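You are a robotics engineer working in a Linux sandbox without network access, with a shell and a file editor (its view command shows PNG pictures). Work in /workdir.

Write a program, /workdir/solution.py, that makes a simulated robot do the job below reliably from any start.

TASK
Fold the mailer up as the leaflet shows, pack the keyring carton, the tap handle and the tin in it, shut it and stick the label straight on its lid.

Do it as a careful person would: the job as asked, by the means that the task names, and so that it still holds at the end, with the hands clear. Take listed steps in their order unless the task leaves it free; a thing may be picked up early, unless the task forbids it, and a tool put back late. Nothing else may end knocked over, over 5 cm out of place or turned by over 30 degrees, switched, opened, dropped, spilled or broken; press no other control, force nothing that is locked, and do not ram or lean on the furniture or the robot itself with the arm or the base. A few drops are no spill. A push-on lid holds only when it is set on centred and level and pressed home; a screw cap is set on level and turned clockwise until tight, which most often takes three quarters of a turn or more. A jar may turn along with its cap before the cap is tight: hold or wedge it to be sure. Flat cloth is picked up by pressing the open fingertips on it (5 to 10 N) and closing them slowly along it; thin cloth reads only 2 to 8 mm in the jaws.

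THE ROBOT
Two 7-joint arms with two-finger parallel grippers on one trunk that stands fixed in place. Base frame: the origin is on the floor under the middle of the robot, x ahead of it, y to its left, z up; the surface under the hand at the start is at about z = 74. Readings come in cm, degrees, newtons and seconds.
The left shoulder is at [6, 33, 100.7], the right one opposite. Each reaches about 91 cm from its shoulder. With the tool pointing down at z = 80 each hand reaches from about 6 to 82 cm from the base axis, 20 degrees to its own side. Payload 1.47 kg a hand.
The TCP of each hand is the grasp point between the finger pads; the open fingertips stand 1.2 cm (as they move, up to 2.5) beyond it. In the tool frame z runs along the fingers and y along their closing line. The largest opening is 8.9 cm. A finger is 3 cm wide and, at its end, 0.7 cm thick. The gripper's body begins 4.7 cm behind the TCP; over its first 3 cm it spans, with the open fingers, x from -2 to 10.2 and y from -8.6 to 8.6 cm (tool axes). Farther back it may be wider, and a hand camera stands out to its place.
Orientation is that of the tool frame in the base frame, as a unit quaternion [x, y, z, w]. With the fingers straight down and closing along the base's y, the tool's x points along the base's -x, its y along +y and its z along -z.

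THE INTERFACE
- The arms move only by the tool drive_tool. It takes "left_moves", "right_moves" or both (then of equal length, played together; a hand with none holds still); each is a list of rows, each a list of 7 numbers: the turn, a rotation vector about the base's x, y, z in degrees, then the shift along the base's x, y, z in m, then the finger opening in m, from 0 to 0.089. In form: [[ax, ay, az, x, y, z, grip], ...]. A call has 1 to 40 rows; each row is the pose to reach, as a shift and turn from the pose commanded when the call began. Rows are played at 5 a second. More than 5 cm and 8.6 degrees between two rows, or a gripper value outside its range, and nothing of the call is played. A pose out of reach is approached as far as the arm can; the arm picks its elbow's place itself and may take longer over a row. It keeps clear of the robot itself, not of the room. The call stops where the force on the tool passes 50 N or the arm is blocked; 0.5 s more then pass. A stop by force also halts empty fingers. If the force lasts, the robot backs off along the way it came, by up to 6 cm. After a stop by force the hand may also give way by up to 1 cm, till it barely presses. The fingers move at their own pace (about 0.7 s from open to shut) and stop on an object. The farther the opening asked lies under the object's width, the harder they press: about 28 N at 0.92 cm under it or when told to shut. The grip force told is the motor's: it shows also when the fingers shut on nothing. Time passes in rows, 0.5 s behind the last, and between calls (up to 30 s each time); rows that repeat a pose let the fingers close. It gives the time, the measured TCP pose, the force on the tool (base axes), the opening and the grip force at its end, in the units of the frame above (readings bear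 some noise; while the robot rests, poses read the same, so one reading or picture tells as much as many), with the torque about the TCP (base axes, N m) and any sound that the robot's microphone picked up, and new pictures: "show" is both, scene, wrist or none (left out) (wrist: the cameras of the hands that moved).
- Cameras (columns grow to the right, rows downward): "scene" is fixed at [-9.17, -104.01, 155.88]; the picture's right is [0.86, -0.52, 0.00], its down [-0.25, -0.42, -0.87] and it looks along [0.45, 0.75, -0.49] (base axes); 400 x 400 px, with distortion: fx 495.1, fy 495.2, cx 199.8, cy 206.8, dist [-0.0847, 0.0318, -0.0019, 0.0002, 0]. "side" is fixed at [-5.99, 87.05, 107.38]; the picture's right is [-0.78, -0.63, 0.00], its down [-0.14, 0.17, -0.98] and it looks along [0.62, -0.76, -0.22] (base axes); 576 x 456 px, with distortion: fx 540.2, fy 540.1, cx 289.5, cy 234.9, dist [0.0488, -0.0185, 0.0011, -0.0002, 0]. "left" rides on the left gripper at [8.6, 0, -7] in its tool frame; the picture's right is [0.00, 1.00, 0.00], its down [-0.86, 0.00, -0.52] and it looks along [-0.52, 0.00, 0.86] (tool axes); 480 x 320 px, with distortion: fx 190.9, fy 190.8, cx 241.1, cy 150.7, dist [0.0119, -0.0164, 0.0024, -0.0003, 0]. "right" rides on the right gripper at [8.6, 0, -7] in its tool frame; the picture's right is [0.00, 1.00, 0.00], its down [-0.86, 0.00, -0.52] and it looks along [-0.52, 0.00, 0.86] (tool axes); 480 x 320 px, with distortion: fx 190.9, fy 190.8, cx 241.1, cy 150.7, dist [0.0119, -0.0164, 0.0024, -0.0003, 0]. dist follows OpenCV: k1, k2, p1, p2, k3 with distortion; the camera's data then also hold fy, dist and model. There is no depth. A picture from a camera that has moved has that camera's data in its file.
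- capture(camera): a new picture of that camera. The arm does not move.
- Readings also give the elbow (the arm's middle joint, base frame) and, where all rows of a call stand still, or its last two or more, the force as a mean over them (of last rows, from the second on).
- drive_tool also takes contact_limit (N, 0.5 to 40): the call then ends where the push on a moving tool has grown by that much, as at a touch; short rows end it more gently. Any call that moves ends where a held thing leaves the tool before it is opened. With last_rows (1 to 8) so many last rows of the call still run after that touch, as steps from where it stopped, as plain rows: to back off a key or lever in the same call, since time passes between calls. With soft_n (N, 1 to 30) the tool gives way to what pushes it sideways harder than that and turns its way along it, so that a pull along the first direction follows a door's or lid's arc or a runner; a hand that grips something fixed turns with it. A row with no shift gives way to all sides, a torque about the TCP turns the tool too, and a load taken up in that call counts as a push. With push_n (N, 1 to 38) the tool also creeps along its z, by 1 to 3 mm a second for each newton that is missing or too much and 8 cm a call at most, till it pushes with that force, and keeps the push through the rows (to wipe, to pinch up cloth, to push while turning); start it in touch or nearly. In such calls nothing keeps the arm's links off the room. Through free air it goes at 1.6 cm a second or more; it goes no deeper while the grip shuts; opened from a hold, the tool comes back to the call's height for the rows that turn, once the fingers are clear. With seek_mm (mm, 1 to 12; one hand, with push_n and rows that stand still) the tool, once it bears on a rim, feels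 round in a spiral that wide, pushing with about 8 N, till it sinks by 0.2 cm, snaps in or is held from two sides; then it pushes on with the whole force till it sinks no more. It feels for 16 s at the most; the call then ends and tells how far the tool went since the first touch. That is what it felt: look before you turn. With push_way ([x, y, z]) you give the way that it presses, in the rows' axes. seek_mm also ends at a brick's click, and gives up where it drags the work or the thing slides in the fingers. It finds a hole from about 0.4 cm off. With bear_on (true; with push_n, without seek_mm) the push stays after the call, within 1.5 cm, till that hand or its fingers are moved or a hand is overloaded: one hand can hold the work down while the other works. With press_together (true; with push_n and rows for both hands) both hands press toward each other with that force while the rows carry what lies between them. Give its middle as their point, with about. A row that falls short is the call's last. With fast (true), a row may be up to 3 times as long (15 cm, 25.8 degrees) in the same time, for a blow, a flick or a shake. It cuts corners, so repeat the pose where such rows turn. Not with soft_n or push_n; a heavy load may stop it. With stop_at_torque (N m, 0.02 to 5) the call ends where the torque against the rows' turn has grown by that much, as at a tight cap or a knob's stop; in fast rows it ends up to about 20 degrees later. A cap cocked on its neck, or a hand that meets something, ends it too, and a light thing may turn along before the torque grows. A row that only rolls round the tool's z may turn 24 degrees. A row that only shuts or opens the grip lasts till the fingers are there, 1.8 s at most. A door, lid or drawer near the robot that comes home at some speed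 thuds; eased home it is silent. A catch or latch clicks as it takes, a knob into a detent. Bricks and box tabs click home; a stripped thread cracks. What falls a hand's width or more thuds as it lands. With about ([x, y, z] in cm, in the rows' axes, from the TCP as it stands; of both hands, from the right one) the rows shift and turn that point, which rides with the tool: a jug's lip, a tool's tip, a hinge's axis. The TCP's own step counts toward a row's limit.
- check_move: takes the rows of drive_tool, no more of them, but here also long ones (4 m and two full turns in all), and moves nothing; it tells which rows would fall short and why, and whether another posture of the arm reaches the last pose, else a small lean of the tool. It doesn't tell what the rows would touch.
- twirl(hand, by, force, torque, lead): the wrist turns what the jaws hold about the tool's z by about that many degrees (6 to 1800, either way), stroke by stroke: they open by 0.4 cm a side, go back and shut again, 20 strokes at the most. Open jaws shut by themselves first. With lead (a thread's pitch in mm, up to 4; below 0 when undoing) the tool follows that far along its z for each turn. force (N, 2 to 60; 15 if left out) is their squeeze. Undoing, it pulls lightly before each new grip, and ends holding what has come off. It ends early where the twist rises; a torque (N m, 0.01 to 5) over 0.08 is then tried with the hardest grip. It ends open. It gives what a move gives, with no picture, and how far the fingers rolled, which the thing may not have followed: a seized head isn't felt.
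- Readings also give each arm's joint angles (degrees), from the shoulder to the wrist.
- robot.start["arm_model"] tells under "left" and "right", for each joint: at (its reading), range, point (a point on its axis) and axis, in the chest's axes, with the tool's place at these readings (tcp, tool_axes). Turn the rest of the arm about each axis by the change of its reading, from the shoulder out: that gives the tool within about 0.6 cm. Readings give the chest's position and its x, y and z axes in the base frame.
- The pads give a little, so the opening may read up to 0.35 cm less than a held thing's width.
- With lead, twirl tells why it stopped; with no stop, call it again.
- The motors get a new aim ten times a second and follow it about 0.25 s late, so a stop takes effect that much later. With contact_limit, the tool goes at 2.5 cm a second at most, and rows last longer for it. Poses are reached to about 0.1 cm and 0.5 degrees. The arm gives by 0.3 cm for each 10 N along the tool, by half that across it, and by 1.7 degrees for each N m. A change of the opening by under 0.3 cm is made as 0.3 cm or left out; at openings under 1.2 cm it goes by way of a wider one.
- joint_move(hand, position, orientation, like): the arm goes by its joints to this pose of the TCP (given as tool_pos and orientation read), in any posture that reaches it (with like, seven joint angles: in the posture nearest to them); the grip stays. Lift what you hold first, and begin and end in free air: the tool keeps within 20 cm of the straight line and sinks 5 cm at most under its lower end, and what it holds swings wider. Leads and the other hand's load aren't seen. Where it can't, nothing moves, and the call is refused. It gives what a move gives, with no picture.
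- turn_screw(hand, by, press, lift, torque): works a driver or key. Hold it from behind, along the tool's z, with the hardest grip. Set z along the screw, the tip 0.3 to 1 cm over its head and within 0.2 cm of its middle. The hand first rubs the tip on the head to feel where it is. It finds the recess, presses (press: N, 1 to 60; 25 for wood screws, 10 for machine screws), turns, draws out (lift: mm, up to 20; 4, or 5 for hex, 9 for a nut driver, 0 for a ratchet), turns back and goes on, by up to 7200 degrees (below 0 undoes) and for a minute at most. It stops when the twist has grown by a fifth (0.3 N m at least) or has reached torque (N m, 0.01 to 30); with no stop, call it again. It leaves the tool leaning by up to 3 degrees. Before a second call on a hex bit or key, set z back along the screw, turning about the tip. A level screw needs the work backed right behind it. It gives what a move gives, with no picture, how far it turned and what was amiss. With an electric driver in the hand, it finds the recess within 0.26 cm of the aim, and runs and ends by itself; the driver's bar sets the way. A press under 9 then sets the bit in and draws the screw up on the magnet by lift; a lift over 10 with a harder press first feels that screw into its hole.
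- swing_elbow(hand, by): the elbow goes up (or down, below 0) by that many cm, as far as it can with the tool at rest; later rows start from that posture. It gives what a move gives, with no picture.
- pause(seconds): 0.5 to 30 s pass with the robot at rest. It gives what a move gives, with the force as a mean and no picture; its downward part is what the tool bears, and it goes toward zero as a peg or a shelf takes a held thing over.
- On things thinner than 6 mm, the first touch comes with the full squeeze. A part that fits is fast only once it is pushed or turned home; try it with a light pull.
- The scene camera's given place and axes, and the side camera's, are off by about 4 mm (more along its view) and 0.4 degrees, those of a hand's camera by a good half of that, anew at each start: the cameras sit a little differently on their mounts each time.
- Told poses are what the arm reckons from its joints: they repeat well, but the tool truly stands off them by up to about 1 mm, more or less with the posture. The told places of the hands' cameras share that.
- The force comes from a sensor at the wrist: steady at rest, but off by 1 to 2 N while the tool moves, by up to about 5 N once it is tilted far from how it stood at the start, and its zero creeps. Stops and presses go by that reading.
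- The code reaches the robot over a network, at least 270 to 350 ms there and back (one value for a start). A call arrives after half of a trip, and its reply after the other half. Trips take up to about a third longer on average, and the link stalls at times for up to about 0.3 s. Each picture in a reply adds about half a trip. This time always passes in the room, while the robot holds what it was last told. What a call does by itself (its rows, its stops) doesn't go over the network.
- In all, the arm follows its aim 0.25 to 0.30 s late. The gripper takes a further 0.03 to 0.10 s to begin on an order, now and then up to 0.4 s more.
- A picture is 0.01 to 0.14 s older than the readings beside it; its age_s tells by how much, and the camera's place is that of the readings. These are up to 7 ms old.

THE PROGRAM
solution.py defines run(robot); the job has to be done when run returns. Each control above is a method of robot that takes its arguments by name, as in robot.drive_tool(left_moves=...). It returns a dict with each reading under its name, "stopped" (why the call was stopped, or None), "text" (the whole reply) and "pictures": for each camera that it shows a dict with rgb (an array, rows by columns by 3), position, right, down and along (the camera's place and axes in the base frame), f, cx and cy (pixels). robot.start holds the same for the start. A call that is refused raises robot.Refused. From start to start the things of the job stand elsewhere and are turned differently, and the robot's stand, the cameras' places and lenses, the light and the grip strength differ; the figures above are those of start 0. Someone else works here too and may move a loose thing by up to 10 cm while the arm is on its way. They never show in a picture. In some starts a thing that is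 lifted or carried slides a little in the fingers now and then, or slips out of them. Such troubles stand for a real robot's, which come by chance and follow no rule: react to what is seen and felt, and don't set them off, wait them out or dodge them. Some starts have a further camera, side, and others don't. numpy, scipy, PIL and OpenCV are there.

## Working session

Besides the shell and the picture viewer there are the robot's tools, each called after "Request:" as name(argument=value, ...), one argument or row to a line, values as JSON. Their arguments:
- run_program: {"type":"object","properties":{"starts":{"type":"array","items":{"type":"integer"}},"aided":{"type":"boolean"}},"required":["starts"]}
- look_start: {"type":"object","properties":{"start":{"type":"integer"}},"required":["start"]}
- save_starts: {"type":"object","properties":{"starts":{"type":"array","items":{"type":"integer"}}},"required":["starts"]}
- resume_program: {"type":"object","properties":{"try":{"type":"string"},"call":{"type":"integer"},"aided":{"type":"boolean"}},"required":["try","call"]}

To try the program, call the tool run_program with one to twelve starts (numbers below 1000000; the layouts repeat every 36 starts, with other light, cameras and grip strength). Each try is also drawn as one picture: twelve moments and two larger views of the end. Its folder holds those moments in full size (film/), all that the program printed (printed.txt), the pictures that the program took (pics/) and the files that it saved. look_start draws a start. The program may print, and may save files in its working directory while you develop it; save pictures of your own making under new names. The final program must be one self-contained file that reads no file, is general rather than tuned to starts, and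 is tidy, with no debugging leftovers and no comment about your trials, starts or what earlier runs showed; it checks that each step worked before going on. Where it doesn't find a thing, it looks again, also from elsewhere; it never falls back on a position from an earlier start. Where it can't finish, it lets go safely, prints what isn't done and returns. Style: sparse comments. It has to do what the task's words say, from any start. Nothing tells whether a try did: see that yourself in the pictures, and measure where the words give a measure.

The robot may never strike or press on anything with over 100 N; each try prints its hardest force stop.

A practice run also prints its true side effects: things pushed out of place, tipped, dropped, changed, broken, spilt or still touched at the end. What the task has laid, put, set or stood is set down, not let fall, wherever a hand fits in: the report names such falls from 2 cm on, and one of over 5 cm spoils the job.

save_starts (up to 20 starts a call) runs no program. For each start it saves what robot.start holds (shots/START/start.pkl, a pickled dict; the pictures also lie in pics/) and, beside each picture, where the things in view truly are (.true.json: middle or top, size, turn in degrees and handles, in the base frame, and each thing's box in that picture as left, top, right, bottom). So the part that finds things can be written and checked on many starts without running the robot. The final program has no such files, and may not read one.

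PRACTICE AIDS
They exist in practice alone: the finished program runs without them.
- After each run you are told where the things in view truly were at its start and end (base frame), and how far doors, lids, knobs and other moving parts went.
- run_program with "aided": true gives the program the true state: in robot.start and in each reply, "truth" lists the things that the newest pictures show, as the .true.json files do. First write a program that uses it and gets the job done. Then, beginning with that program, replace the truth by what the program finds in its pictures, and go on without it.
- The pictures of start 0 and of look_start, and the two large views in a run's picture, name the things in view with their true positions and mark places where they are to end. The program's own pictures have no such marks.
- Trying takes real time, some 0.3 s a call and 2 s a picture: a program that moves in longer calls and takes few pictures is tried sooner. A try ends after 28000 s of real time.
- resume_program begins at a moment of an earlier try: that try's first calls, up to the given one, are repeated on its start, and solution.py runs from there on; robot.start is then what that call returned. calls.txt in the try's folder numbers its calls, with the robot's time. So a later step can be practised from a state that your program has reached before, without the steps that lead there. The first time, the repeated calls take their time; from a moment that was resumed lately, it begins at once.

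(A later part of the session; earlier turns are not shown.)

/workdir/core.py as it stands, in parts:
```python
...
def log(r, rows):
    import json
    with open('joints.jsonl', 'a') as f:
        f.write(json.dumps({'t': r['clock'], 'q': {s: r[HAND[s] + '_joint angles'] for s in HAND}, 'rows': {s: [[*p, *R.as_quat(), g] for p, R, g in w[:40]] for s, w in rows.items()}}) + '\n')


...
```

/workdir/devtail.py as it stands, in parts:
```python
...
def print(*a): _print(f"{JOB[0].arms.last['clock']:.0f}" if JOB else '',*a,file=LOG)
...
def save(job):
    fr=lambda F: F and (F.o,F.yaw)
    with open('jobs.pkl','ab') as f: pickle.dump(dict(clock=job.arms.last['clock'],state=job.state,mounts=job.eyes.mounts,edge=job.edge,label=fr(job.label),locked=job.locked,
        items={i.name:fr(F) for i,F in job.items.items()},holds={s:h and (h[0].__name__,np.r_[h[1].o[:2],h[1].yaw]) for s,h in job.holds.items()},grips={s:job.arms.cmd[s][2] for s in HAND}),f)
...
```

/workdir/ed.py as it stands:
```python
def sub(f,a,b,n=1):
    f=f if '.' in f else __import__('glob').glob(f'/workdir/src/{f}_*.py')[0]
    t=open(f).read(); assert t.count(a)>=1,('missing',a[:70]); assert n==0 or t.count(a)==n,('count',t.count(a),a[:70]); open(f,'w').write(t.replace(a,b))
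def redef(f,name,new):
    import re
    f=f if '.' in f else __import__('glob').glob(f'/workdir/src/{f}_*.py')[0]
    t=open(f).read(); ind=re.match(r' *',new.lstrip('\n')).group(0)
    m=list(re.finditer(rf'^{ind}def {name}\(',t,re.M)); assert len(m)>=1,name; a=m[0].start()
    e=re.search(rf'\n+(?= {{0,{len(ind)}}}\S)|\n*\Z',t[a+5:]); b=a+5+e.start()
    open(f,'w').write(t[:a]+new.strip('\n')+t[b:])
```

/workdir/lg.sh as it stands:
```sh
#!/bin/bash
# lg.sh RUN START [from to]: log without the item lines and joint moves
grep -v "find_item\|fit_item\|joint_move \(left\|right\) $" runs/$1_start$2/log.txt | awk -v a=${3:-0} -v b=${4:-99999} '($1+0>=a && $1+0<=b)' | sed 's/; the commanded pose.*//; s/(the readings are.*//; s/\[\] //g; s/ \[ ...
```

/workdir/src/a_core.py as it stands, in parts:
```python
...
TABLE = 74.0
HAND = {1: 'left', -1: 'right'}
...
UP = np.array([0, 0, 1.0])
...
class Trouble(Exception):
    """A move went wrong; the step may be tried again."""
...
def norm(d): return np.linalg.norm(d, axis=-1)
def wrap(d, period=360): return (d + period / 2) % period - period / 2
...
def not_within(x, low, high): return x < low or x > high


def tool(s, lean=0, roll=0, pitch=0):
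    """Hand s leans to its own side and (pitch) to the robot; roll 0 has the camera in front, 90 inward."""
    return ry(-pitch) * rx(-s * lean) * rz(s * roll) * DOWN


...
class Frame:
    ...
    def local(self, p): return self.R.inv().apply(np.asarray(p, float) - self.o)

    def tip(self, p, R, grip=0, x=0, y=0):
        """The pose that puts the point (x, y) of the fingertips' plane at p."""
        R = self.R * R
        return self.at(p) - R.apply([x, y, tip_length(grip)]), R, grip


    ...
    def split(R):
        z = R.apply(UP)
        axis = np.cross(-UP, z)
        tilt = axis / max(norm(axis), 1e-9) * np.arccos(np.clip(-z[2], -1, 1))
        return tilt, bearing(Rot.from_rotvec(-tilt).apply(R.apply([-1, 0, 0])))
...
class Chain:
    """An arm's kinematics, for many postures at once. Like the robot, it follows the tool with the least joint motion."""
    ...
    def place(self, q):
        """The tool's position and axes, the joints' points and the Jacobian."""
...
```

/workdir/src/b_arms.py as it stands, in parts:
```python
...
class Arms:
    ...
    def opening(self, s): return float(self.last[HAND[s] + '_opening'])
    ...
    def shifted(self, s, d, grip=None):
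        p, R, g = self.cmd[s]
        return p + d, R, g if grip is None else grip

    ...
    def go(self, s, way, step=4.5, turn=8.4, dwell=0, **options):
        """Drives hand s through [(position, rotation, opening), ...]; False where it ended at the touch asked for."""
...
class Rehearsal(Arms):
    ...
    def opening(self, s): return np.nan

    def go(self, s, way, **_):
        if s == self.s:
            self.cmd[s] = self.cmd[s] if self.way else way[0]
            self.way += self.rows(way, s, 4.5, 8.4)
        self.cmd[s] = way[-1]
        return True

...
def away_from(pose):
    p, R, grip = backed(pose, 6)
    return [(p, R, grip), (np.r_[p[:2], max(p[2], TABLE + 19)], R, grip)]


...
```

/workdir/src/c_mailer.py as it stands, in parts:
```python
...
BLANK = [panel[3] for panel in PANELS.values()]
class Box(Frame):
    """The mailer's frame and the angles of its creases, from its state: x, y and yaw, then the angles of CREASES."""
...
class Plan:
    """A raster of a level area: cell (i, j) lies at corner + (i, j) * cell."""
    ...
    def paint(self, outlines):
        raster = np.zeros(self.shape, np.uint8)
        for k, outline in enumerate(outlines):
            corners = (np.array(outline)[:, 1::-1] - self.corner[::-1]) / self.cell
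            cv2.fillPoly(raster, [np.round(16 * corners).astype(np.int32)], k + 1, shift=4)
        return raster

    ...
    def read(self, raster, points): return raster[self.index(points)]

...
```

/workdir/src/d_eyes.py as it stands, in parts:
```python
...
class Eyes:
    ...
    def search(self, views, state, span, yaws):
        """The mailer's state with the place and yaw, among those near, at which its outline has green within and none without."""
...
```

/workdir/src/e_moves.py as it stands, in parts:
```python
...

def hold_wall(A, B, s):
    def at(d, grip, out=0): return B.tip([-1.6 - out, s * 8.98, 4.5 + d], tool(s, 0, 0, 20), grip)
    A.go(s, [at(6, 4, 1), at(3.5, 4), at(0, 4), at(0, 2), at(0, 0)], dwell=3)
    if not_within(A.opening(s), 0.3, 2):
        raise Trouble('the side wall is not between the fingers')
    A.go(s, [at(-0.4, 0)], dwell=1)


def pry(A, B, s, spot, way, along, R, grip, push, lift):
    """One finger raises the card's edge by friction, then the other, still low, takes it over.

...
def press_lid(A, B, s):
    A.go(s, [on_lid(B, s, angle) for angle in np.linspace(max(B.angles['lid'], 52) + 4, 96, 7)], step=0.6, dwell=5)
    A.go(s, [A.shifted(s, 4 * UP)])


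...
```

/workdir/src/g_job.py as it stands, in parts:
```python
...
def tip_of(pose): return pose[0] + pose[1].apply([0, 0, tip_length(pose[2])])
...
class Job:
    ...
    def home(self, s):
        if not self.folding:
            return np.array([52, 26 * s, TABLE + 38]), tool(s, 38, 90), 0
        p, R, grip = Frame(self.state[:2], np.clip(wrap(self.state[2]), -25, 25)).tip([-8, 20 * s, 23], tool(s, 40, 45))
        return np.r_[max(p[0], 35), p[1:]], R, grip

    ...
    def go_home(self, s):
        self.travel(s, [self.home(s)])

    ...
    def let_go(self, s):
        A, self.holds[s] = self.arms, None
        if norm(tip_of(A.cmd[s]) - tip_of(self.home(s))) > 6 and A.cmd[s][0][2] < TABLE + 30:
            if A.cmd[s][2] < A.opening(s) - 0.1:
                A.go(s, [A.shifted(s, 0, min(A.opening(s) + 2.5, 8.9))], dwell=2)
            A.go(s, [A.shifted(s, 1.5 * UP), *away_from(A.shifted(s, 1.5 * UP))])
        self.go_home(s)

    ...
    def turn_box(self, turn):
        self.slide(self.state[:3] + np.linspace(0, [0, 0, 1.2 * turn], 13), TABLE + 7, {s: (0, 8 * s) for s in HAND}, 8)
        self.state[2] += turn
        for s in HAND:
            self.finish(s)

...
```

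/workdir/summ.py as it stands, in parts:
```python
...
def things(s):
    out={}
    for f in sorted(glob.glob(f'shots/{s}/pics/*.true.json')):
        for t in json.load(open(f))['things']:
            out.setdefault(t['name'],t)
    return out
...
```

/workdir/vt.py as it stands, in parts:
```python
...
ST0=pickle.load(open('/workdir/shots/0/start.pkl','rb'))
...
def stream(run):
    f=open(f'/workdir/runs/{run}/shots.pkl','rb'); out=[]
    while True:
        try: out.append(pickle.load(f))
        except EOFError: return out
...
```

```bash
cd /workdir; for s in 9 26 14 35 27 28 29 31; do echo == $s; W=170 ./lg.sh 069 $s | grep -B1 "STOP.*5[0-9] N\|Trouble: [^s]" | grep -v "^--"; done; W=200 ./lg.sh 069 29 640 1030
```

```text
== 9
22 DRAG tin [51.5, 51.0]
34 Trouble: there was nothing to press on
270   slide R 0,0,0 4,-6,15 6,-8,22
270   STOP stopped in row 13 (left hand):  at 50 N  [0.0, -0.0, 1.0] [0.0, -1.0, 2.0] [126, -65, -109, 118, -100, 45, 57]
== 26
146   slide R 1,1,0 -6,-4,15 -9,-6,22
146   STOP stopped in row 20 (left hand):  at 50 N  [-1.0, 1.0, 2.0] [1.0, 1.0, 0.0] [-68, 38, 66, 137, -76, 29, 50]
188   slide R 0,0,0 -4,-6,14 -6,-9,22
188   STOP stopped in row 15 (left hand):  at 50 N  [-1.0, 1.0, 3.0] [-0.0, -0.0, 1.0] [-70, 26, 62, 143, -61, 22, 41]
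== 14
22 DRAG keyring carton [66.75, 39.0]
34 Trouble: there was nothing to press on
228   slide R 0,0,0 -6,2,17 -7,3,21
228   STOP stopped in row 14 (left hand):  at 50 N  [-1.0, 1.0, 3.0] [0.0, -1.0, 1.0] [-12, 37, 44, 122, -68, 21, 48]
== 35
55 DRAG keyring carton [67.5, 37.5]
65 Trouble: there was nothing to press on
164   slide R 1,1,0 -6,-5,19 -7,-6,22
164   STOP stopped in row 26 (left hand):  at 50 N  [-1.0, 2.0, 4.0] [-1.0, 0.0, 2.0] [-54, 56, 69, 131, -104, 35, 61]
1125 LOOK @51.3,13.5,12 q0.58 err 0.2,0.5,0.0 L=63 TF=107
1125   STOP stopped in row 13 (left hand):  at 50 N  [1.0, 0.0, 2.0] [0.0, -0.0, -2.0] [107, -93, -97, 114, -38, 64, -148]
== 27
111   slide R 0,0,0 -6,-6,17 -7,-8,20
111   STOP stopped in row 29 (left hand):  at 50 N  [-2.0, 1.0, 3.0] [-0.0, -1.0, 2.0] [96, -34, -108, 150, -94, 20, 57]
== 28
125   slide R 0,0,0 -5,-6,15 -7,-8,22
125   STOP stopped in row 26 (left hand):  at 50 N  [0.0, 0.0, 2.0] [-0.0, 0.0, 2.0] [-68, 58, 76, 145, -112, 41, 69]
== 29
20 DRAG tin [61.75, 37.5]
30 Trouble: there was nothing to press on
134   slide L 7,-1,23/7,-6,22
134   STOP stopped in row 1 (left hand):  at 50 N  [-0.0, 0.0, 0.0] [-1.0, -0.0, 3.0] [105, -65, -98, 158, -113, 49, 64]
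992 LOOK @42.4,3.6,-1 q0.83 L=72? TF=103?
1006   STOP stopped in row 22 (right hand):  at 51 N  [-1.0, 0.0, 0.0] [-0.0, -1.0, 3.0] [-8, 27, 27, 119, 54, 61, 155]
== 31
126   slide R -1,0,0 -3,-4,12 -8,-10,27
126   STOP stopped in row 31 (left hand):  at 50 N  [-0.0, 1.0, 1.0] [-0.0, 1.0, 1.0] [122, -49, -103, 150, -118, 36, 81]
1094   slide L 0,0,0 -1,1,4 -4,4,11
1095 Trouble: there was nothing to press on
1131   slide L 0,0,0 -1,1,4 -4,3,12
1133 Trouble: there was nothing to press on
1171   slide L 0,0,0 0,0,2 -6,2,17
1173 Trouble: there was nothing to press on
668   pick_up L 1,0,1 0,0,0 0,0,0g4.9 0,0,-1g4.9
672   bring L 0,0,-1g4.9
682   stow L 0,0,0g4.9 0,0,0g4.9 0,0,0g4.9 0,0,0 0,0,0
686 LOOK @43.8,3.0,-1 q0.91
706   pick_up L 0,0,0 0,0,0 0,0,1g5.3 0,0,-1g5.3
711   bring L 0,0,-1g5.3
720   stow L 0,0,-1g5.3 0,0,0g5.3 0,0,0g5.3 0,0,0 0,0,0
724 LOOK @43.7,3.0,-1 q0.91
741   pick_up L 1,0,0 0,0,0 0,0,0g2.5 0,0,-1g2.5
745   bring L 0,0,-1g2.5
754   stow L 0,0,-1g2.5 0,0,-1g2.5 0,0,1g2.5 0,0,0 0,0,0
758 LOOK @43.7,3.0,-1 q0.91
770   hold_wall R 0,0,-1g1.0 -1,-3,9g1.0
770 LOOK @43.8,3.0,-1 q0.91
791   fold_wing L 0,0,0 -1,1,0 -1,0,0
798 LOOK @43.9,3.1,-1 q0.91 LLW=92?
820   hold_wall L 0,0,1g1.0 -2,2,10g1.0
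820 LOOK @43.8,3.1,-0 q0.87
839   fold_wing R 1,0,0 -1,0,0 0,0,0
846 LOOK @43.9,3.1,-0 q0.86 RLW=90?
868   fold_flap R 0,0,0 1,0,4 0,0,0
874 LOOK @43.9,3.0,-0 q0.88 L=-1 TF=50(44)
886 LOOK @43.9,3.0,-1 q0.84 L=-3? TF=45
903   tuck_flap L 0,1,0
915   tuck_flap R 0,0,0 -1,-2,5 -2,1,0/2,-1,3 0,0,0
917 LOOK @43.9,3.1,1 q0.87 L=61 TF=111(107)
925   press_lid L 1,6,49 -1,1,-1
928 LOOK @43.3,3.1,1 q0.94 L=60? TF=109?
951   press_lid R -1,-7,46 0,0,0
960 LOOK @42.8,3.1,0 q0.81 L=71? TF=106?
983   press_lid R -1,-8,46 0,0,0
992 LOOK @42.4,3.6,-1 q0.83 L=72? TF=103?
1006   STOP stopped in row 22 (right hand):  at 51 N  [-1.0, 0.0, 0.0] [-0.0, -1.0, 3.0] [-8, 27, 27, 119, 54, 61, 155]
1011 Trouble: stopped in row 22 (right hand): the force on the tool passed its limit at 51 N 
1012   press_lid R 0,-1,3
1022 LOOK @42.2,4.2,-1 q0.93 L=68? TF=104?
1026 Stopped, because the lid doesn't stay shut. Not done: shutting the lid, labelling.
```

```bash
cd /workdir; cat > t22.py <<'E'
from vt import *
for run in sys.argv[1:]:
    last=None; print(run)
    for d in stream(run):
        if isinstance(d,dict) and d['state'] is not None and 'tap handle' in d['truth']:
            B=Box(d['state']); t=d['truth']['tap handle']; p=B.local(t['centre'])
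            if abs(p[1])<9 and abs(p[0])<6:
                cur=np.r_[p,wrap(t['yaw']-B.yaw-90,180)/10,t.get('tilt',0)/10]
                if last is None or np.abs(cur-last).max()>0.35:
                    print(' ',round(d['clock']),d['tag'],'handle',p.round(1),round(wrap(t['yaw']-B.yaw-90,360)),t.get('tilt'),*[f"{n} {B.local(d['truth'][n]['centre']).round(1)}" for n in('tin','keyring carton') if n in d['truth']]); last=cur
E
python3 t22.py 069_start29 069_start35 068_start16 068_start17 069_start27 069_start7; W=120 ./lg.sh 069 35 880 1180 | grep -v LOOK
```

```text
069_start29
  758 _look look handle [-0.4 -0.   4.7] 178 0 tin [-0.1 -0.   2.9] keyring carton [0.7 0.2 1.1]
  770 _look look handle [-0.7  0.2  4.7] -175 0 tin [-0.1  0.1  2.9] keyring carton [0.7 0.2 1.1]
  820 _look look handle [-2.1  2.1  4.7] 166 11 tin [-0.3  0.1  2.9] keyring carton [0.5 0.2 1.1]
  846 _look look handle [-2.1  2.   4.6] 168 18 tin [ 0.  -0.1  2.9] keyring carton [0.7 0.1 1.1]
  874 _look look handle [-3.8  1.8  3.1] -180 101 tin [ 0.  -0.2  2.9] keyring carton [0.7 0.  1.1]
  928 _look look handle [-4.4  2.1  3.1] -179 108 tin [-0.5  0.1  2.9] keyring carton [0.2 0.4 1.1]
  928 shut _look handle [-3.9  2.1  3.1] -179 108 tin [0.1 0.1 2.9] keyring carton [0.8 0.3 1.1]
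  960 _look look handle [-4.6  2.1  3.5] 180 119 tin [-0.5  0.2  2.9] keyring carton [0.2 0.4 1.1]
  960 shut _look handle [-4.1  2.   3.5] -179 119 tin [-0.   0.2  2.9] keyring carton [0.7 0.4 1.1]
  992 _look look handle [-4.4  2.5  3.5] -179 121 tin [-0.3  0.7  2.9] keyring carton [0.3 0.9 1.1]
  992 shut _look handle [-4.   1.9  3.5] -178 121 tin [0.1 0.2 2.9] keyring carton [0.7 0.4 1.1]
  1022 _look look handle [-4.   2.5  3.1] -179 111 tin [0.  0.7 2.9] keyring carton [0.6 1.  1.1]
  1022 shut _look handle [-3.8  2.   3.1] -179 111 tin [0.2 0.1 2.9] keyring carton [0.8 0.4 1.1]
069_start35
  888 _look look handle [-0.6 -0.4  4.7] 176 0 tin [-0.1  0.   2.9] keyring carton [ 0.3 -0.   1.1]
  900 _look look handle [-2.9 -2.1  3.5] -165 63 tin [0.2 0.6 2.9] keyring carton [0.3 0.4 1.1]
  920 _look look handle [-2.8 -2.2  3.5] -166 69 tin [0.3 0.5 2.9] keyring carton [0.5 0.3 1.1]
  940 _look look handle [-3.3 -1.9  3.2] -171 92 tin [0.3 0.7 2.9] keyring carton [0.6 0.5 1.1]
  940 hold _look handle [-3.5 -2.4  3.2] -170 92 tin [0.1 0.2 2.9] keyring carton [ 0.3 -0.   1.1]
  1045 _look look handle [-4.3 -2.5  3.2] -167 93 tin [-0.9  0.4  2.9] keyring carton [-0.7  0.3  1.1]
  1045 shut _look handle [-3.4 -2.3  3.2] -171 93 tin [0.2 0.3 2.9] keyring carton [0.4 0.2 1.1]
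  1080 _look look handle [-2.8 -2.2  3.2] -172 93 tin [0.9 0.4 2.9] keyring carton [1.1 0.2 1.1]
  1080 close_lid _look handle [-3.4 -2.3  3.2] -170 93 tin [0.2 0.4 2.9] keyring carton [0.4 0.2 1.1]
  1090 _look look handle [-3.8 -2.2  3.1] -168 93 tin [-0.3  0.6  2.9] keyring carton [-0.2  0.5  1.1]
  1090 shut _look handle [-3.4 -2.3  3.1] -170 93 tin [0.1 0.4 2.9] keyring carton [0.3 0.3 1.1]
  1125 _look look handle [-2.8 -2.2  3.1] -172 93 tin [0.9 0.5 2.9] keyring carton [1.  0.3 1.1]
  1125 close_lid _look handle [-3.4 -2.3  3.1] -170 93 tin [0.2 0.4 2.9] keyring carton [0.4 0.3 1.1]
  1136 _look look handle [-2.6 -2.   3.2] 177 90 tin [2.  0.7 2.9] keyring carton [0.4 0.4 1.1]
  1188 _look look handle [-1.8 -2.1  3.2] 176 90 tin [2.9 0.5 2.9] keyring carton [1.3 0.2 1.1]
  1188 put_label _look handle [-2.8 -1.7  3.2] 178 90 tin [1.8 1.  2.9] keyring carton [0.2 0.7 1.1]
  1256 put_label _look handle [-3.2 -1.7  3.2] 180 91 tin [1.8 1.1 2.9] keyring carton [0.2 0.8 1.1]
068_start16
  879 _look look handle [-0.7 -0.1  4.7] 177 0 tin [-0.   0.   2.9] keyring carton [ 0.5 -0.1  1.1]
  893 _look look handle [-0.9 -0.1  4.7] -178 0 tin [ 0.  -0.   2.9] keyring carton [ 0.6 -0.1  1.1]
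  937 _look look handle [-2.2  1.2  4.7] 169 1 tin [-0.   0.1  2.9] keyring carton [ 0.6 -0.1  1.1]
  1002 _look look handle [-2.3  0.1  4.7] 166 0 tin [-0.1 -0.1  2.9] keyring carton [ 0.5 -0.2  1.1]
  1052 _look look handle [-4.   0.   3.2] 179 98 tin [0.3 0.1 2.9] keyring carton [ 0.3 -0.1  1.1]
068_start17
  1034 _look look handle [-0.6 -0.   4.7] 177 0 tin [-0.4 -0.2  2.9] keyring carton [ 0.6 -0.2  1.1]
  1049 _look look handle [-0.9  0.1  4.7] -177 0 tin [-0.5 -0.1  2.9] keyring carton [ 0.6 -0.   1.1]
  1094 _look look handle [-1.5  1.7  4.7] 167 7 tin [-0.4 -0.2  2.9] keyring carton [ 0.6 -0.1  1.1]
  1124 _look look handle [-1.5  1.4  4.7] 164 0 tin [-0.5 -0.4  2.9] keyring carton [ 0.5 -0.2  1.1]
  1166 _look look handle [-1.7  0.   4.7] 162 0 tin [-0.5 -0.4  2.9] keyring carton [ 0.5 -0.3  1.1]
  1213 _look look handle [-4.  -1.5  3.2] 178 90 tin [-0.2 -0.3  2.9] keyring carton [ 0.2 -0.2  1.1]
  1213 shut _look handle [-3.5 -1.4  3.2] 180 90 tin [ 0.2 -0.1  2.9] keyring carton [ 0.6 -0.1  1.1]
069_start27
  785 _look look handle [-0.7 -0.1  4.7] 177 0 tin [-0.9  0.   2.9] keyring carton [ 0.7 -0.1  1.1]
  799 hold _look handle [-0.9  0.4  4.7] 179 0 tin [-1.1  0.2  2.9] keyring carton [0.6 0.  1.1]
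  841 _look look handle [-1.1  0.6  4.7] 169 0 tin [-1.  -0.2  2.9] keyring carton [ 0.7 -0.3  1.1]
  946 _look look handle [-1.5  0.3  4.7] 171 0 tin [-1.4 -0.   2.9] keyring carton [ 0.3 -0.1  1.1]
  946 close_lid _look handle [-0.9  0.3  4.7] 168 0 tin [-0.8 -0.   2.9] keyring carton [ 0.9 -0.2  1.1]
  957 _look look handle [-1.5  0.3  4.7] 170 0 tin [-1.3 -0.   2.9] keyring carton [ 0.3 -0.   1.1]
  957 shut _look handle [-1.   0.3  4.7] 168 0 tin [-0.8 -0.   2.9] keyring carton [ 0.8 -0.1  1.1]
069_start7
  808 _look look handle [-0.5  0.1  4.7] 2 0 tin [-0.6 -0.   2.9] keyring carton [ 0.5 -0.2  1.1]
  866 _look look handle [-1.   0.3  4.7] -7 0 tin [-0.6 -0.6  2.9] keyring carton [ 0.5 -0.6  1.1]
  934 _look look handle [-0.8 -0.5  4.7] -7 0 tin [-0.4 -0.4  2.9] keyring carton [ 0.6 -0.4  1.1]
884   stow L 0,0,-1g2.4 0,0,-1g2.4 0,1,0g2.4 0,0,0 1,0,0
900   hold_wall R 0,-1,0g1.0 -2,-2,7g1.0
916   fold_wing L 0,1,0 -1,0,0 1,0,0
940   hold_wall L 0,0,0g1.0 -1,2,6g1.0
958   fold_wing R -1,0,-1 -1,-1,0 0,-1,0
985   fold_flap R -1,0,-1 -1,0,5 -1,-1,0
1020   tuck_flap L 0,0,0
1032   tuck_flap R -1,-1,0 -1,0,5 -2,1,0/2,-0,3 0,1,0
1042   press_lid L 0,4,45 1,0,1
1061   tuck_flap L 0,1,-1
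1071   tuck_flap R 1,0,0 -4,0,2 -2,0,2 -4,-2,8
1076   tuck_flap L 0,1,-1 2,0,4
1077   tuck_flap R 0,0,0
1088   press_lid L -1,5,48 1,0,1
1106   tuck_flap L 0,1,0
1117   tuck_flap R 0,0,0 -3,0,2 -2,0,0 -4,-2,7
1121   tuck_flap L 0,0,-1 3,0,3
1123   tuck_flap R 0,0,-1
1125   STOP stopped in row 13 (left hand):  at 50 N  [1.0, 0.0, 2.0] [0.0, -0.0, -2.0] [107, -93, -97, 114, -38, 64, -14
1131 Trouble: stopped in row 13 (left hand): the force on the tool passed its limit at 50 N 
1133   press_lid L 1,0,2
1141   label 1.37 @72.0,-47.2,42 off 0.1,0.2,3
1141   label @72.2,-47.2,40 off 0.3,0.2,1 1.00
1141 GRASP (88, 40)
1167   slide L 0,0,0 -2,1,7 -3,2,8
1175   slide R 0,0,-1 -1,-1,3 -4,-2,9
1178   slide L 1,4,10/-3,-4,10 0,0,0
1180   slide R 0,-1,0
```

```bash
cd /workdir; cat > t23.py <<'E'
from vt import *
import re
ch={s:Chain(s,ST0['arm_model'][HAND[s]],ST0['chest position']) for s in HAND}
pl=Plan((-14,-25),(44,50),0.08); im=np.zeros((*pl.shape,3),np.uint8); own=pl.paint(BLANK); im[own>0]=(40,110,60)
for o in BLANK: cv2.polylines(im,[np.round((np.array(o)[:,::-1]-pl.corner[::-1])/pl.cell).astype(np.int32)],True,(0,0,0),1)
for f in sorted(glob.glob('runs/06[589]_start*/log.txt')):
    L=open(f).read().split('\n')
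    for k,l in enumerate(L):
        m=re.search(r'STOP.*row (\d+) \((\w+) hand\).*N .*(\[.*\])$',l)
        if m and 'slide' in L[k-1] and int(l.split()[0])<500:
            s=1 if m.group(2)=='left' else -1; p,M_,*_=ch[s].place(np.array([eval(m.group(3))],float)); tip=p[0]+M_[0]@[-1.5,0,2.45]
            b=eval(re.search(r'BLANK (\[.*?\])',next(x for x in L[k:] if 'BLANK' in x)).group(1)); q=Frame(b[:2],b[2]).local(tip)
            print(f[5:16],l.split()[0],m.group(2),m.group(1),q.round(1),'x',tip[0].round(),'z',M_[0][:,2].round(2))
            cv2.circle(im,tuple(np.round((q[1::-1]-pl.corner[::-1])/pl.cell).astype(int).tolist()),4,(255,80,80) if s>0 else (255,255,0),-1)
Image.fromarray(im[::-1,::-1]).save('/tmp/m.png')
E
python3 t23.py
```

```text
Traceback (most recent call last):
  File "/workdir/t23.py", line 11, in <module>
    s=1 if m.group(2)=='left' else -1; p,M_,*_=ch[s].place(np.array([eval(m.group(3))],float)); tip=p[0]+M_[0]@[-1.5,0,2.45]
                                               ~~~~~~~~~~~^^^^^^^^^^^^^^^^^^^^^^^^^^^^^^^^^^^^
  File "/workdir/src/a_core.py", line 113, in place
    for p, a, K, by in zip(self.points, self.axes, self.skew, np.radians(q - self.at).T[..., None, None]):
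                                                                         ~~^~~~~~~~~
ValueError: operands could not be broadcast together with shapes (1,3) (7,) 
```

View /tmp/m.png

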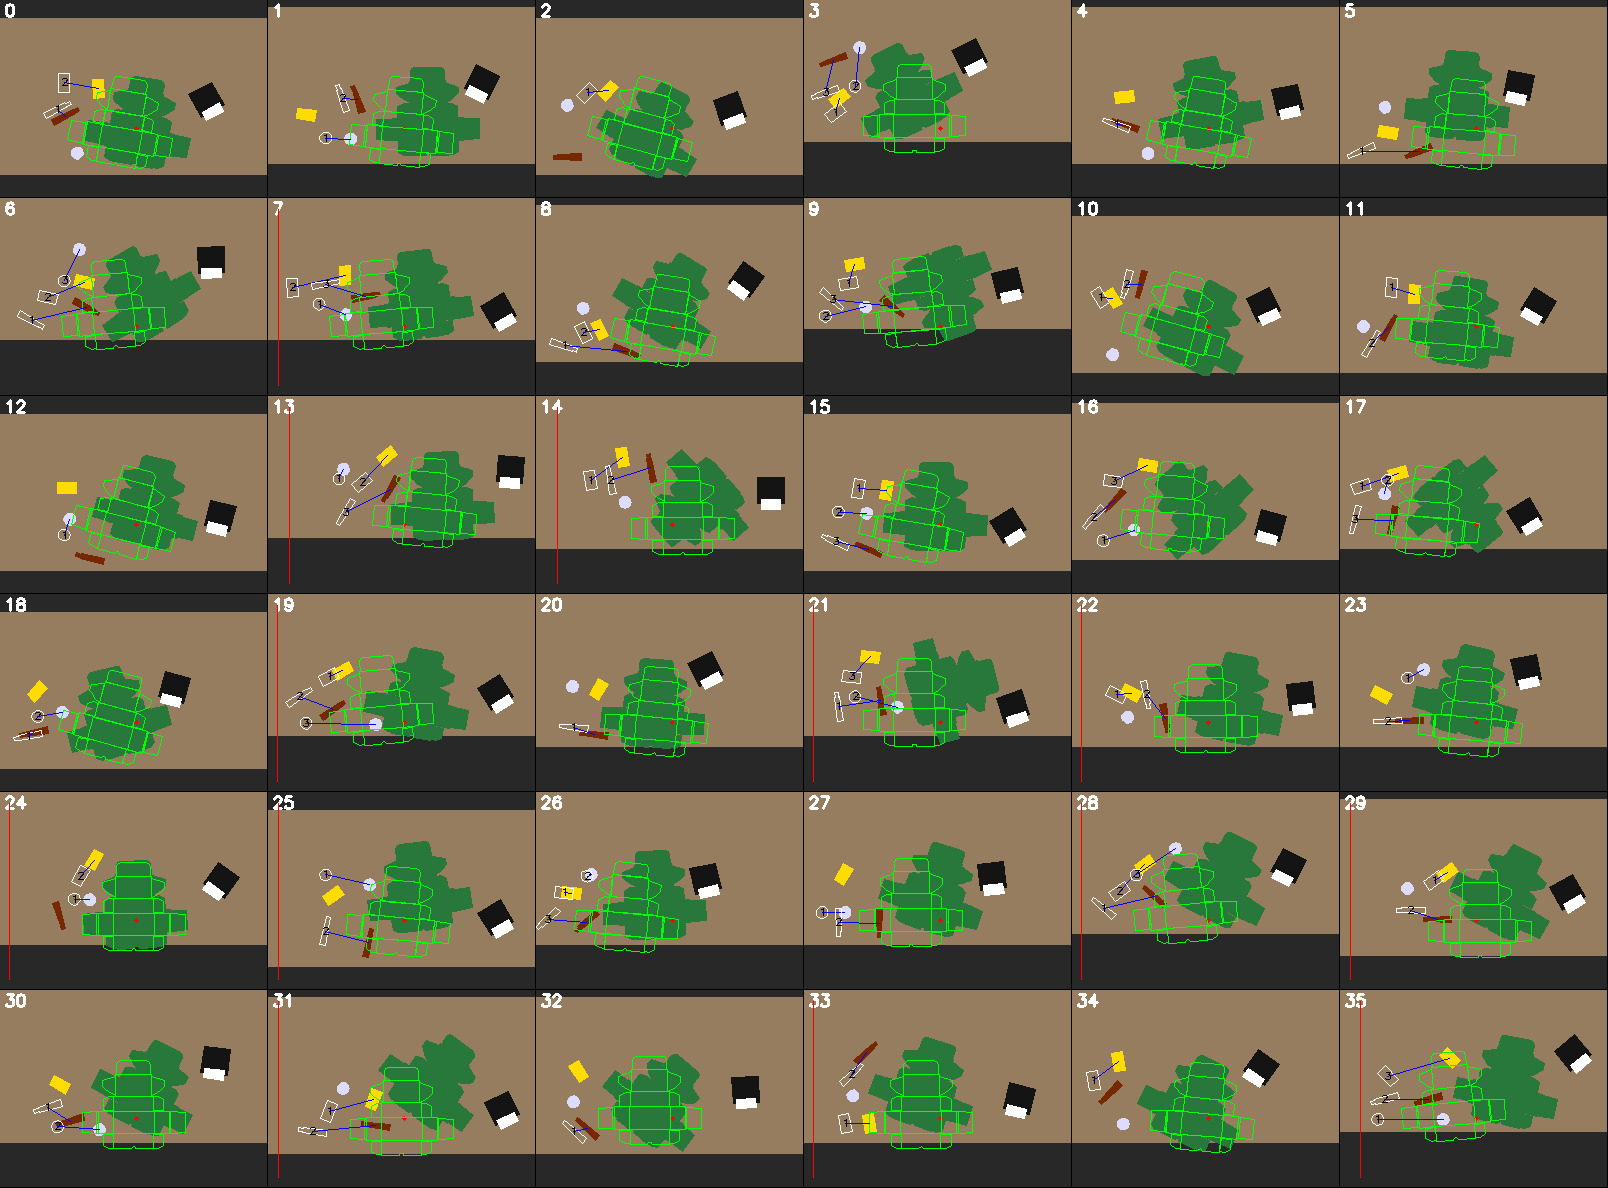

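```bash
cd /workdir; sed -i 's/06\[589\]/06[89]/' t23.py; python3 t23.py; grep -h "press_lid" runs/069_start*/log.txt | awk '{print $3,$4}' | tr '\n' ' '; W=150 ./lg.sh 069 31 1060 1300
```

```text
068_start16 170 right 24 [ 0.1 -6.7  0.2] x 49.0 z [ 0.3   0.24 -0.92]
068_start17 142 right 15 [13.8  2.7 -0.4] x 45.0 z [ 0.3   0.25 -0.92]
068_start17 185 right 18 [12.4  3.4  0.2] x 51.0 z [ 0.31  0.26 -0.91]
068_start17 282 left 14 [-3.2  7.   0.6] x 52.0 z [ 0.3  -0.04 -0.95]
068_start17 330 left 17 [-2.3  8.7  0.2] x 49.0 z [ 0.28 -0.02 -0.96]
068_start17 374 right 12 [ 6.1 -9.5 -0. ] x 51.0 z [ 0.3   0.34 -0.89]
068_start25 123 left 28 [ 2.  11.6  0.5] x 45.0 z [ 0.35 -0.19 -0.92]
069_start14 228 left 14 [10.   8.4  0.1] x 51.0 z [ 0.28 -0.21 -0.94]
069_start26 146 left 20 [ 2.3 11.3  0.6] x 51.0 z [ 0.28 -0.05 -0.96]
069_start26 188 left 15 [ 1.4 10.8  0.5] x 48.0 z [ 0.22 -0.01 -0.98]
069_start27 111 left 29 [-0.9 13.   0.3] x 45.0 z [ 0.35 -0.09 -0.93]
069_start28 125 left 26 [-1.2 12.  -0. ] x 47.0 z [ 0.43 -0.19 -0.88]
069_start29 134 left 1 [-3.5 12.2  0.2] x 39.0 z [ 0.37 -0.23 -0.9 ]
069_start31 126 left 31 [-4.5 10.5  0.5] x 41.0 z [ 0.43 -0.27 -0.86]
069_start35 164 left 26 [ 1.4 13.1  0.1] x 54.0 z [ 0.42 -0.21 -0.88]
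069_start9/ 270 left 13 [-5.1  4.7  0.6] x 62.0 z [ 0.44 -0.11 -0.89]
L -1,4,22 R -2,-7,19 L -1,0,29 L -1,2,22 L 1,6,49 R -1,-7,46 R -1,-8,46 R 0,-1,3 L -3,5,26 L -1,5,26 L 1,2,25 L 0,3,26 L 0,4,45 L -1,5,48 L 1,0,2 L -2,3,23 L 0,2,24 1061 LOOK @41.8,0.3,5 q0.92 err -0.3,-0.0,-0.1 L=82? TF=106?
1066   label 1.43 @45.5,-46.5,24 off -0.3,0.3,-1
1066   label @45.7,-46.6,25 off -0.1,0.2,-0 0.99
1066 GRASP (30, 20)
1094   slide L 0,0,0 -1,1,4 -4,4,11
1095 Trouble: there was nothing to press on
1097   slide R 0,0,0 -1,1,2
1107 LOOK @41.9,0.3,5 q0.91 err -0.3,0.0,-0.3
1107 GRASP (30, 20)
1131   slide L 0,0,0 -1,1,4 -4,3,12
1133 Trouble: there was nothing to press on
1135   slide R 0,0,0 0,0,2
1144 LOOK @42.0,0.3,5 q0.92 err -0.3,0.1,-0.3
1144 GRASP (30, 20)
1171   slide L 0,0,0 0,0,2 -6,2,17
1173 Trouble: there was nothing to press on
1174   slide R 0,0,0 0,0,2
1184 LOOK @42.1,0.2,5 q0.92 err -0.3,0.0,-0.1
1196   joint_move right off15
1200   swing right -6 
1224   peel_label R 0,-1,-1 0,-1,2 0,-1,-1 0,-1,-1
1231   lay_label R 0,0,-1 0,-1,0
1236   pin_label L 0,0,0 -1,2,9
1241   leave_label R 0,0,-1 0,0,0
1256 LOOK @42.2,0.2,5 q0.93
1256   label @42.4,-2.1,6 off -0.3,-0.1,-0 1.00
1288   smooth_label R 0,-1,0 0,0,0 0,0,0 0,-1,0 0,-1,0
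1290 The mailer is packed, shut and labelled.
```

View /tmp/m.png

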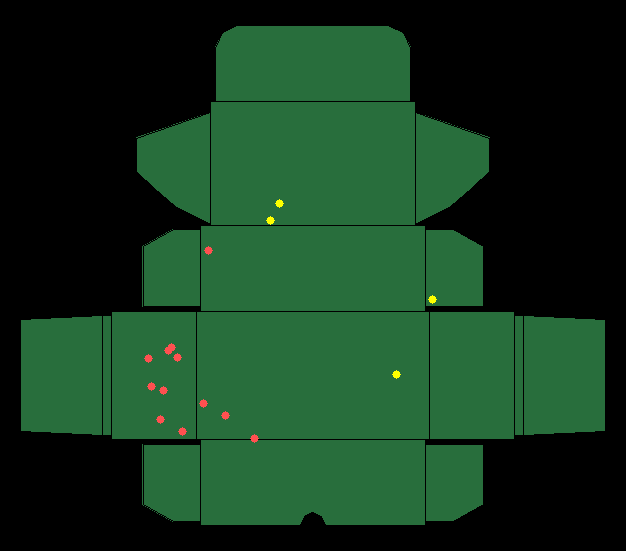

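```bash
cd /workdir; grep -h "Trouble.*left the tool" runs/06[589]_start*/log.txt | wc -l; grep -l "Trouble.*left the tool" runs/06[589]_start*/log.txt; python3 - <<'E'
from ed import *
redef('e','hold_wall','''
def hold_wall(A, B, s):
    """The fingers are nearly shut before they come level with the packed things."""
    def at(d, grip, out=0): return B.tip([-1.6 - out, s * 8.98, 4.7 + d], tool(s, 0, 0, 20), grip)
    A.go(s, [at(6, 4, 1), at(3.5, 4), at(1.6, 4), at(1.6, 4), at(1.6, 1.7)], dwell=3)
    A.go(s, [at(0, 1.7), at(0, 0)], step=0.6, dwell=3)
    if not_within(A.opening(s), 0.3, 1.6):
        raise Trouble('the side wall is not between the fingers')
    A.go(s, [at(-0.4, 0)], dwell=1)
''')
sub('g',"""                A.go(s, [A.shifted(s, 0, min(A.opening(s) + 2.5, 8.9))], dwell=2)
            A.go(s, [A.shifted(s, 1.5 * UP), *away_from(A.shifted(s, 1.5 * UP))])""","""                A.go(s, [A.shifted(s, 0, min(A.opening(s) + (0.8 if A.opening(s) > 0.7 else 2.5), 8.9))], dwell=2)
            A.go(s, [A.shifted(s, 1.5 * UP), *away_from(A.shifted(s, 1.5 * UP))])""")
sub('g',"[0, 0, 1.2 * turn], 13), TABLE + 7,","[0, 0, 1.2 * turn], 13), TABLE + 6.8,")
sub('e',"96, 7)], step=0.6, dwell=5)","96, 7)], step=0.6, dwell=5, contact_limit=38)")
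E
```

```text
5
runs/065_start12/log.txt
runs/068_start13/log.txt
runs/069_start27/log.txt
runs/069_start31/log.txt
runs/069_start7/log.txt
```

```bash
cd /workdir; python3 - <<'E'
from ed import *
redef('g','let_go','''
    def let_go(self, s):
        A, wider = self.arms, 0.8 if self.holds[s] and self.holds[s][0] is hold_wall else 2.5
        self.holds[s] = None
        if norm(tip_of(A.cmd[s]) - tip_of(self.home(s))) > 6 and A.cmd[s][0][2] < TABLE + 30:
            if A.cmd[s][2] < A.opening(s) - 0.1:
                A.go(s, [A.shifted(s, 0, min(A.opening(s) + wider, 8.9))], dwell=2)
            A.go(s, [A.shifted(s, 1.5 * UP), *away_from(A.shifted(s, 1.5 * UP))])
        self.go_home(s)
''')
E
for r in 069_start27 069_start31 069_start7 068_start13; do echo == $r; grep -B4 -A9 "Trouble.*left the tool" runs/$r/log.txt | cut -c1-130 | grep -v "joint_move\|find_item"; done
```

```text
== 069_start27
722   fit_item tap handle @45.8,52.2,-2 off -0.0,-0.2,-0 0.93
737   pick_up L 0,-1,0 0,0,0 0,0,1g2.5 0,0,0g2.5
737   STOP stopped in row 1 (left hand): the held thing left the tool [-0.0, 0.0, 0.0] [0.0, -1.0, 0.0]
738 Trouble: stopped in row 1 (left hand): the held thing left the tool; the commanded pose is now the measured one
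740   bring L 0,0,0
747 LOOK @46.7,18.0,1 q0.91 err -0.0,-0.2,-0.3
752   fit_item tap handle @45.9,51.9,-4 off -0.1,-0.1,0 0.91
768   pick_up L 1,0,0 0,0,0 0,0,0g2.5 0,0,0g2.5
768   fit_item tap handle @46.1,46.0,-89 off -0.1,-0.0,1 0.74
772   bring L 0,0,0g2.5
781   stow L 0,0,-1g2.5 0,0,-1g2.5 0,0,0g2.5 0,0,0 -1,0,-1
785 LOOK @46.7,18.0,1 q0.91 err -0.0,-0.3,-0.3
== 069_start31
700   pick_up L 0,0,0 0,0,0 0,0,0g4.9 0,1,0g4.9
700   fit_item keyring carton @40.4,28.4,185 off -0.3,0.2,1 0.68
700   bring L 0,0,0g4.9
700   STOP stopped in row 11 (left hand): the held thing left the tool [0.0, -0.0, 1.0] [-1.0, -0.0, -1.0]
704 Trouble: stopped in row 11 (left hand): the held thing left the tool; the commanded pose is now the measured one
706   stow L 0,0,0
709   swing left -4 
716 LOOK @42.2,0.4,4 q0.92
726   fit_item keyring carton @38.8,17.9,3 off -0.4,0.1,-1 0.76
== 069_start7
751   fit_item tap handle @66.0,38.9,100 off 0.3,-0.2,-1 0.97
763   pick_up L 0,0,0 0,0,0 0,0,0g2.5 0,0,-1g2.5
763   STOP stopped in row 5 (left hand): the held thing left the tool [-0.0, -0.0, 0.0] [-0.0, 0.0, -0.0]
765 Trouble: stopped in row 5 (left hand): the held thing left the tool; the commanded pose is now the measured one
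766   bring L -1,0,0
773 LOOK @52.4,12.8,10 q0.90 err 0.2,-0.2,-0.1
777   fit_item tap handle @64.9,42.4,99 off 0.3,0.1,-1 0.96
790   pick_up L 0,0,0 0,0,0 0,0,0g2.5 0,0,-1g2.5
790   fit_item tap handle @47.9,40.5,98 off 0.2,0.1,-1 0.43
795   bring L 0,0,0g2.5
804   stow L 0,0,-1g2.5 0,0,-1g2.5 0,-1,1g2.5 0,0,0 0,0,0
808 LOOK @52.4,12.8,10 q0.89 err 0.2,-0.2,-0.1
== 068_start13
802   fit_item tap handle @65.5,19.7,329 off 0.1,0.1,-0 0.92
816   pick_up L 0,0,0 0,0,0 0,0,0g2.5 0,0,-1g2.5
816   STOP stopped in row 6 (left hand): the held thing left the tool [0.0, -0.0, -0.0] [-0.0, 0.0, 0.0]
818 Trouble: stopped in row 6 (left hand): the held thing left the tool; the commanded pose is now the measured one
820   bring L 0,0,0
827 LOOK @51.4,-5.9,354 q0.94 err 0.2,-0.1,-0.0
832   fit_item tap handle @60.4,21.7,329 off 0.1,0.1,1 0.93
848   pick_up L 0,0,0 0,0,0 0,0,0g2.5 0,0,0g2.5
848   fit_item tap handle @54.5,22.1,264 off 0.2,0.1,-1 0.85
852   bring L 1,0,0g2.5
861   stow L 0,0,0g2.5 0,1,0g2.5 0,0,1g2.5 0,0,0 0,0,0
865 LOOK @51.4,-5.9,354 q0.94
```

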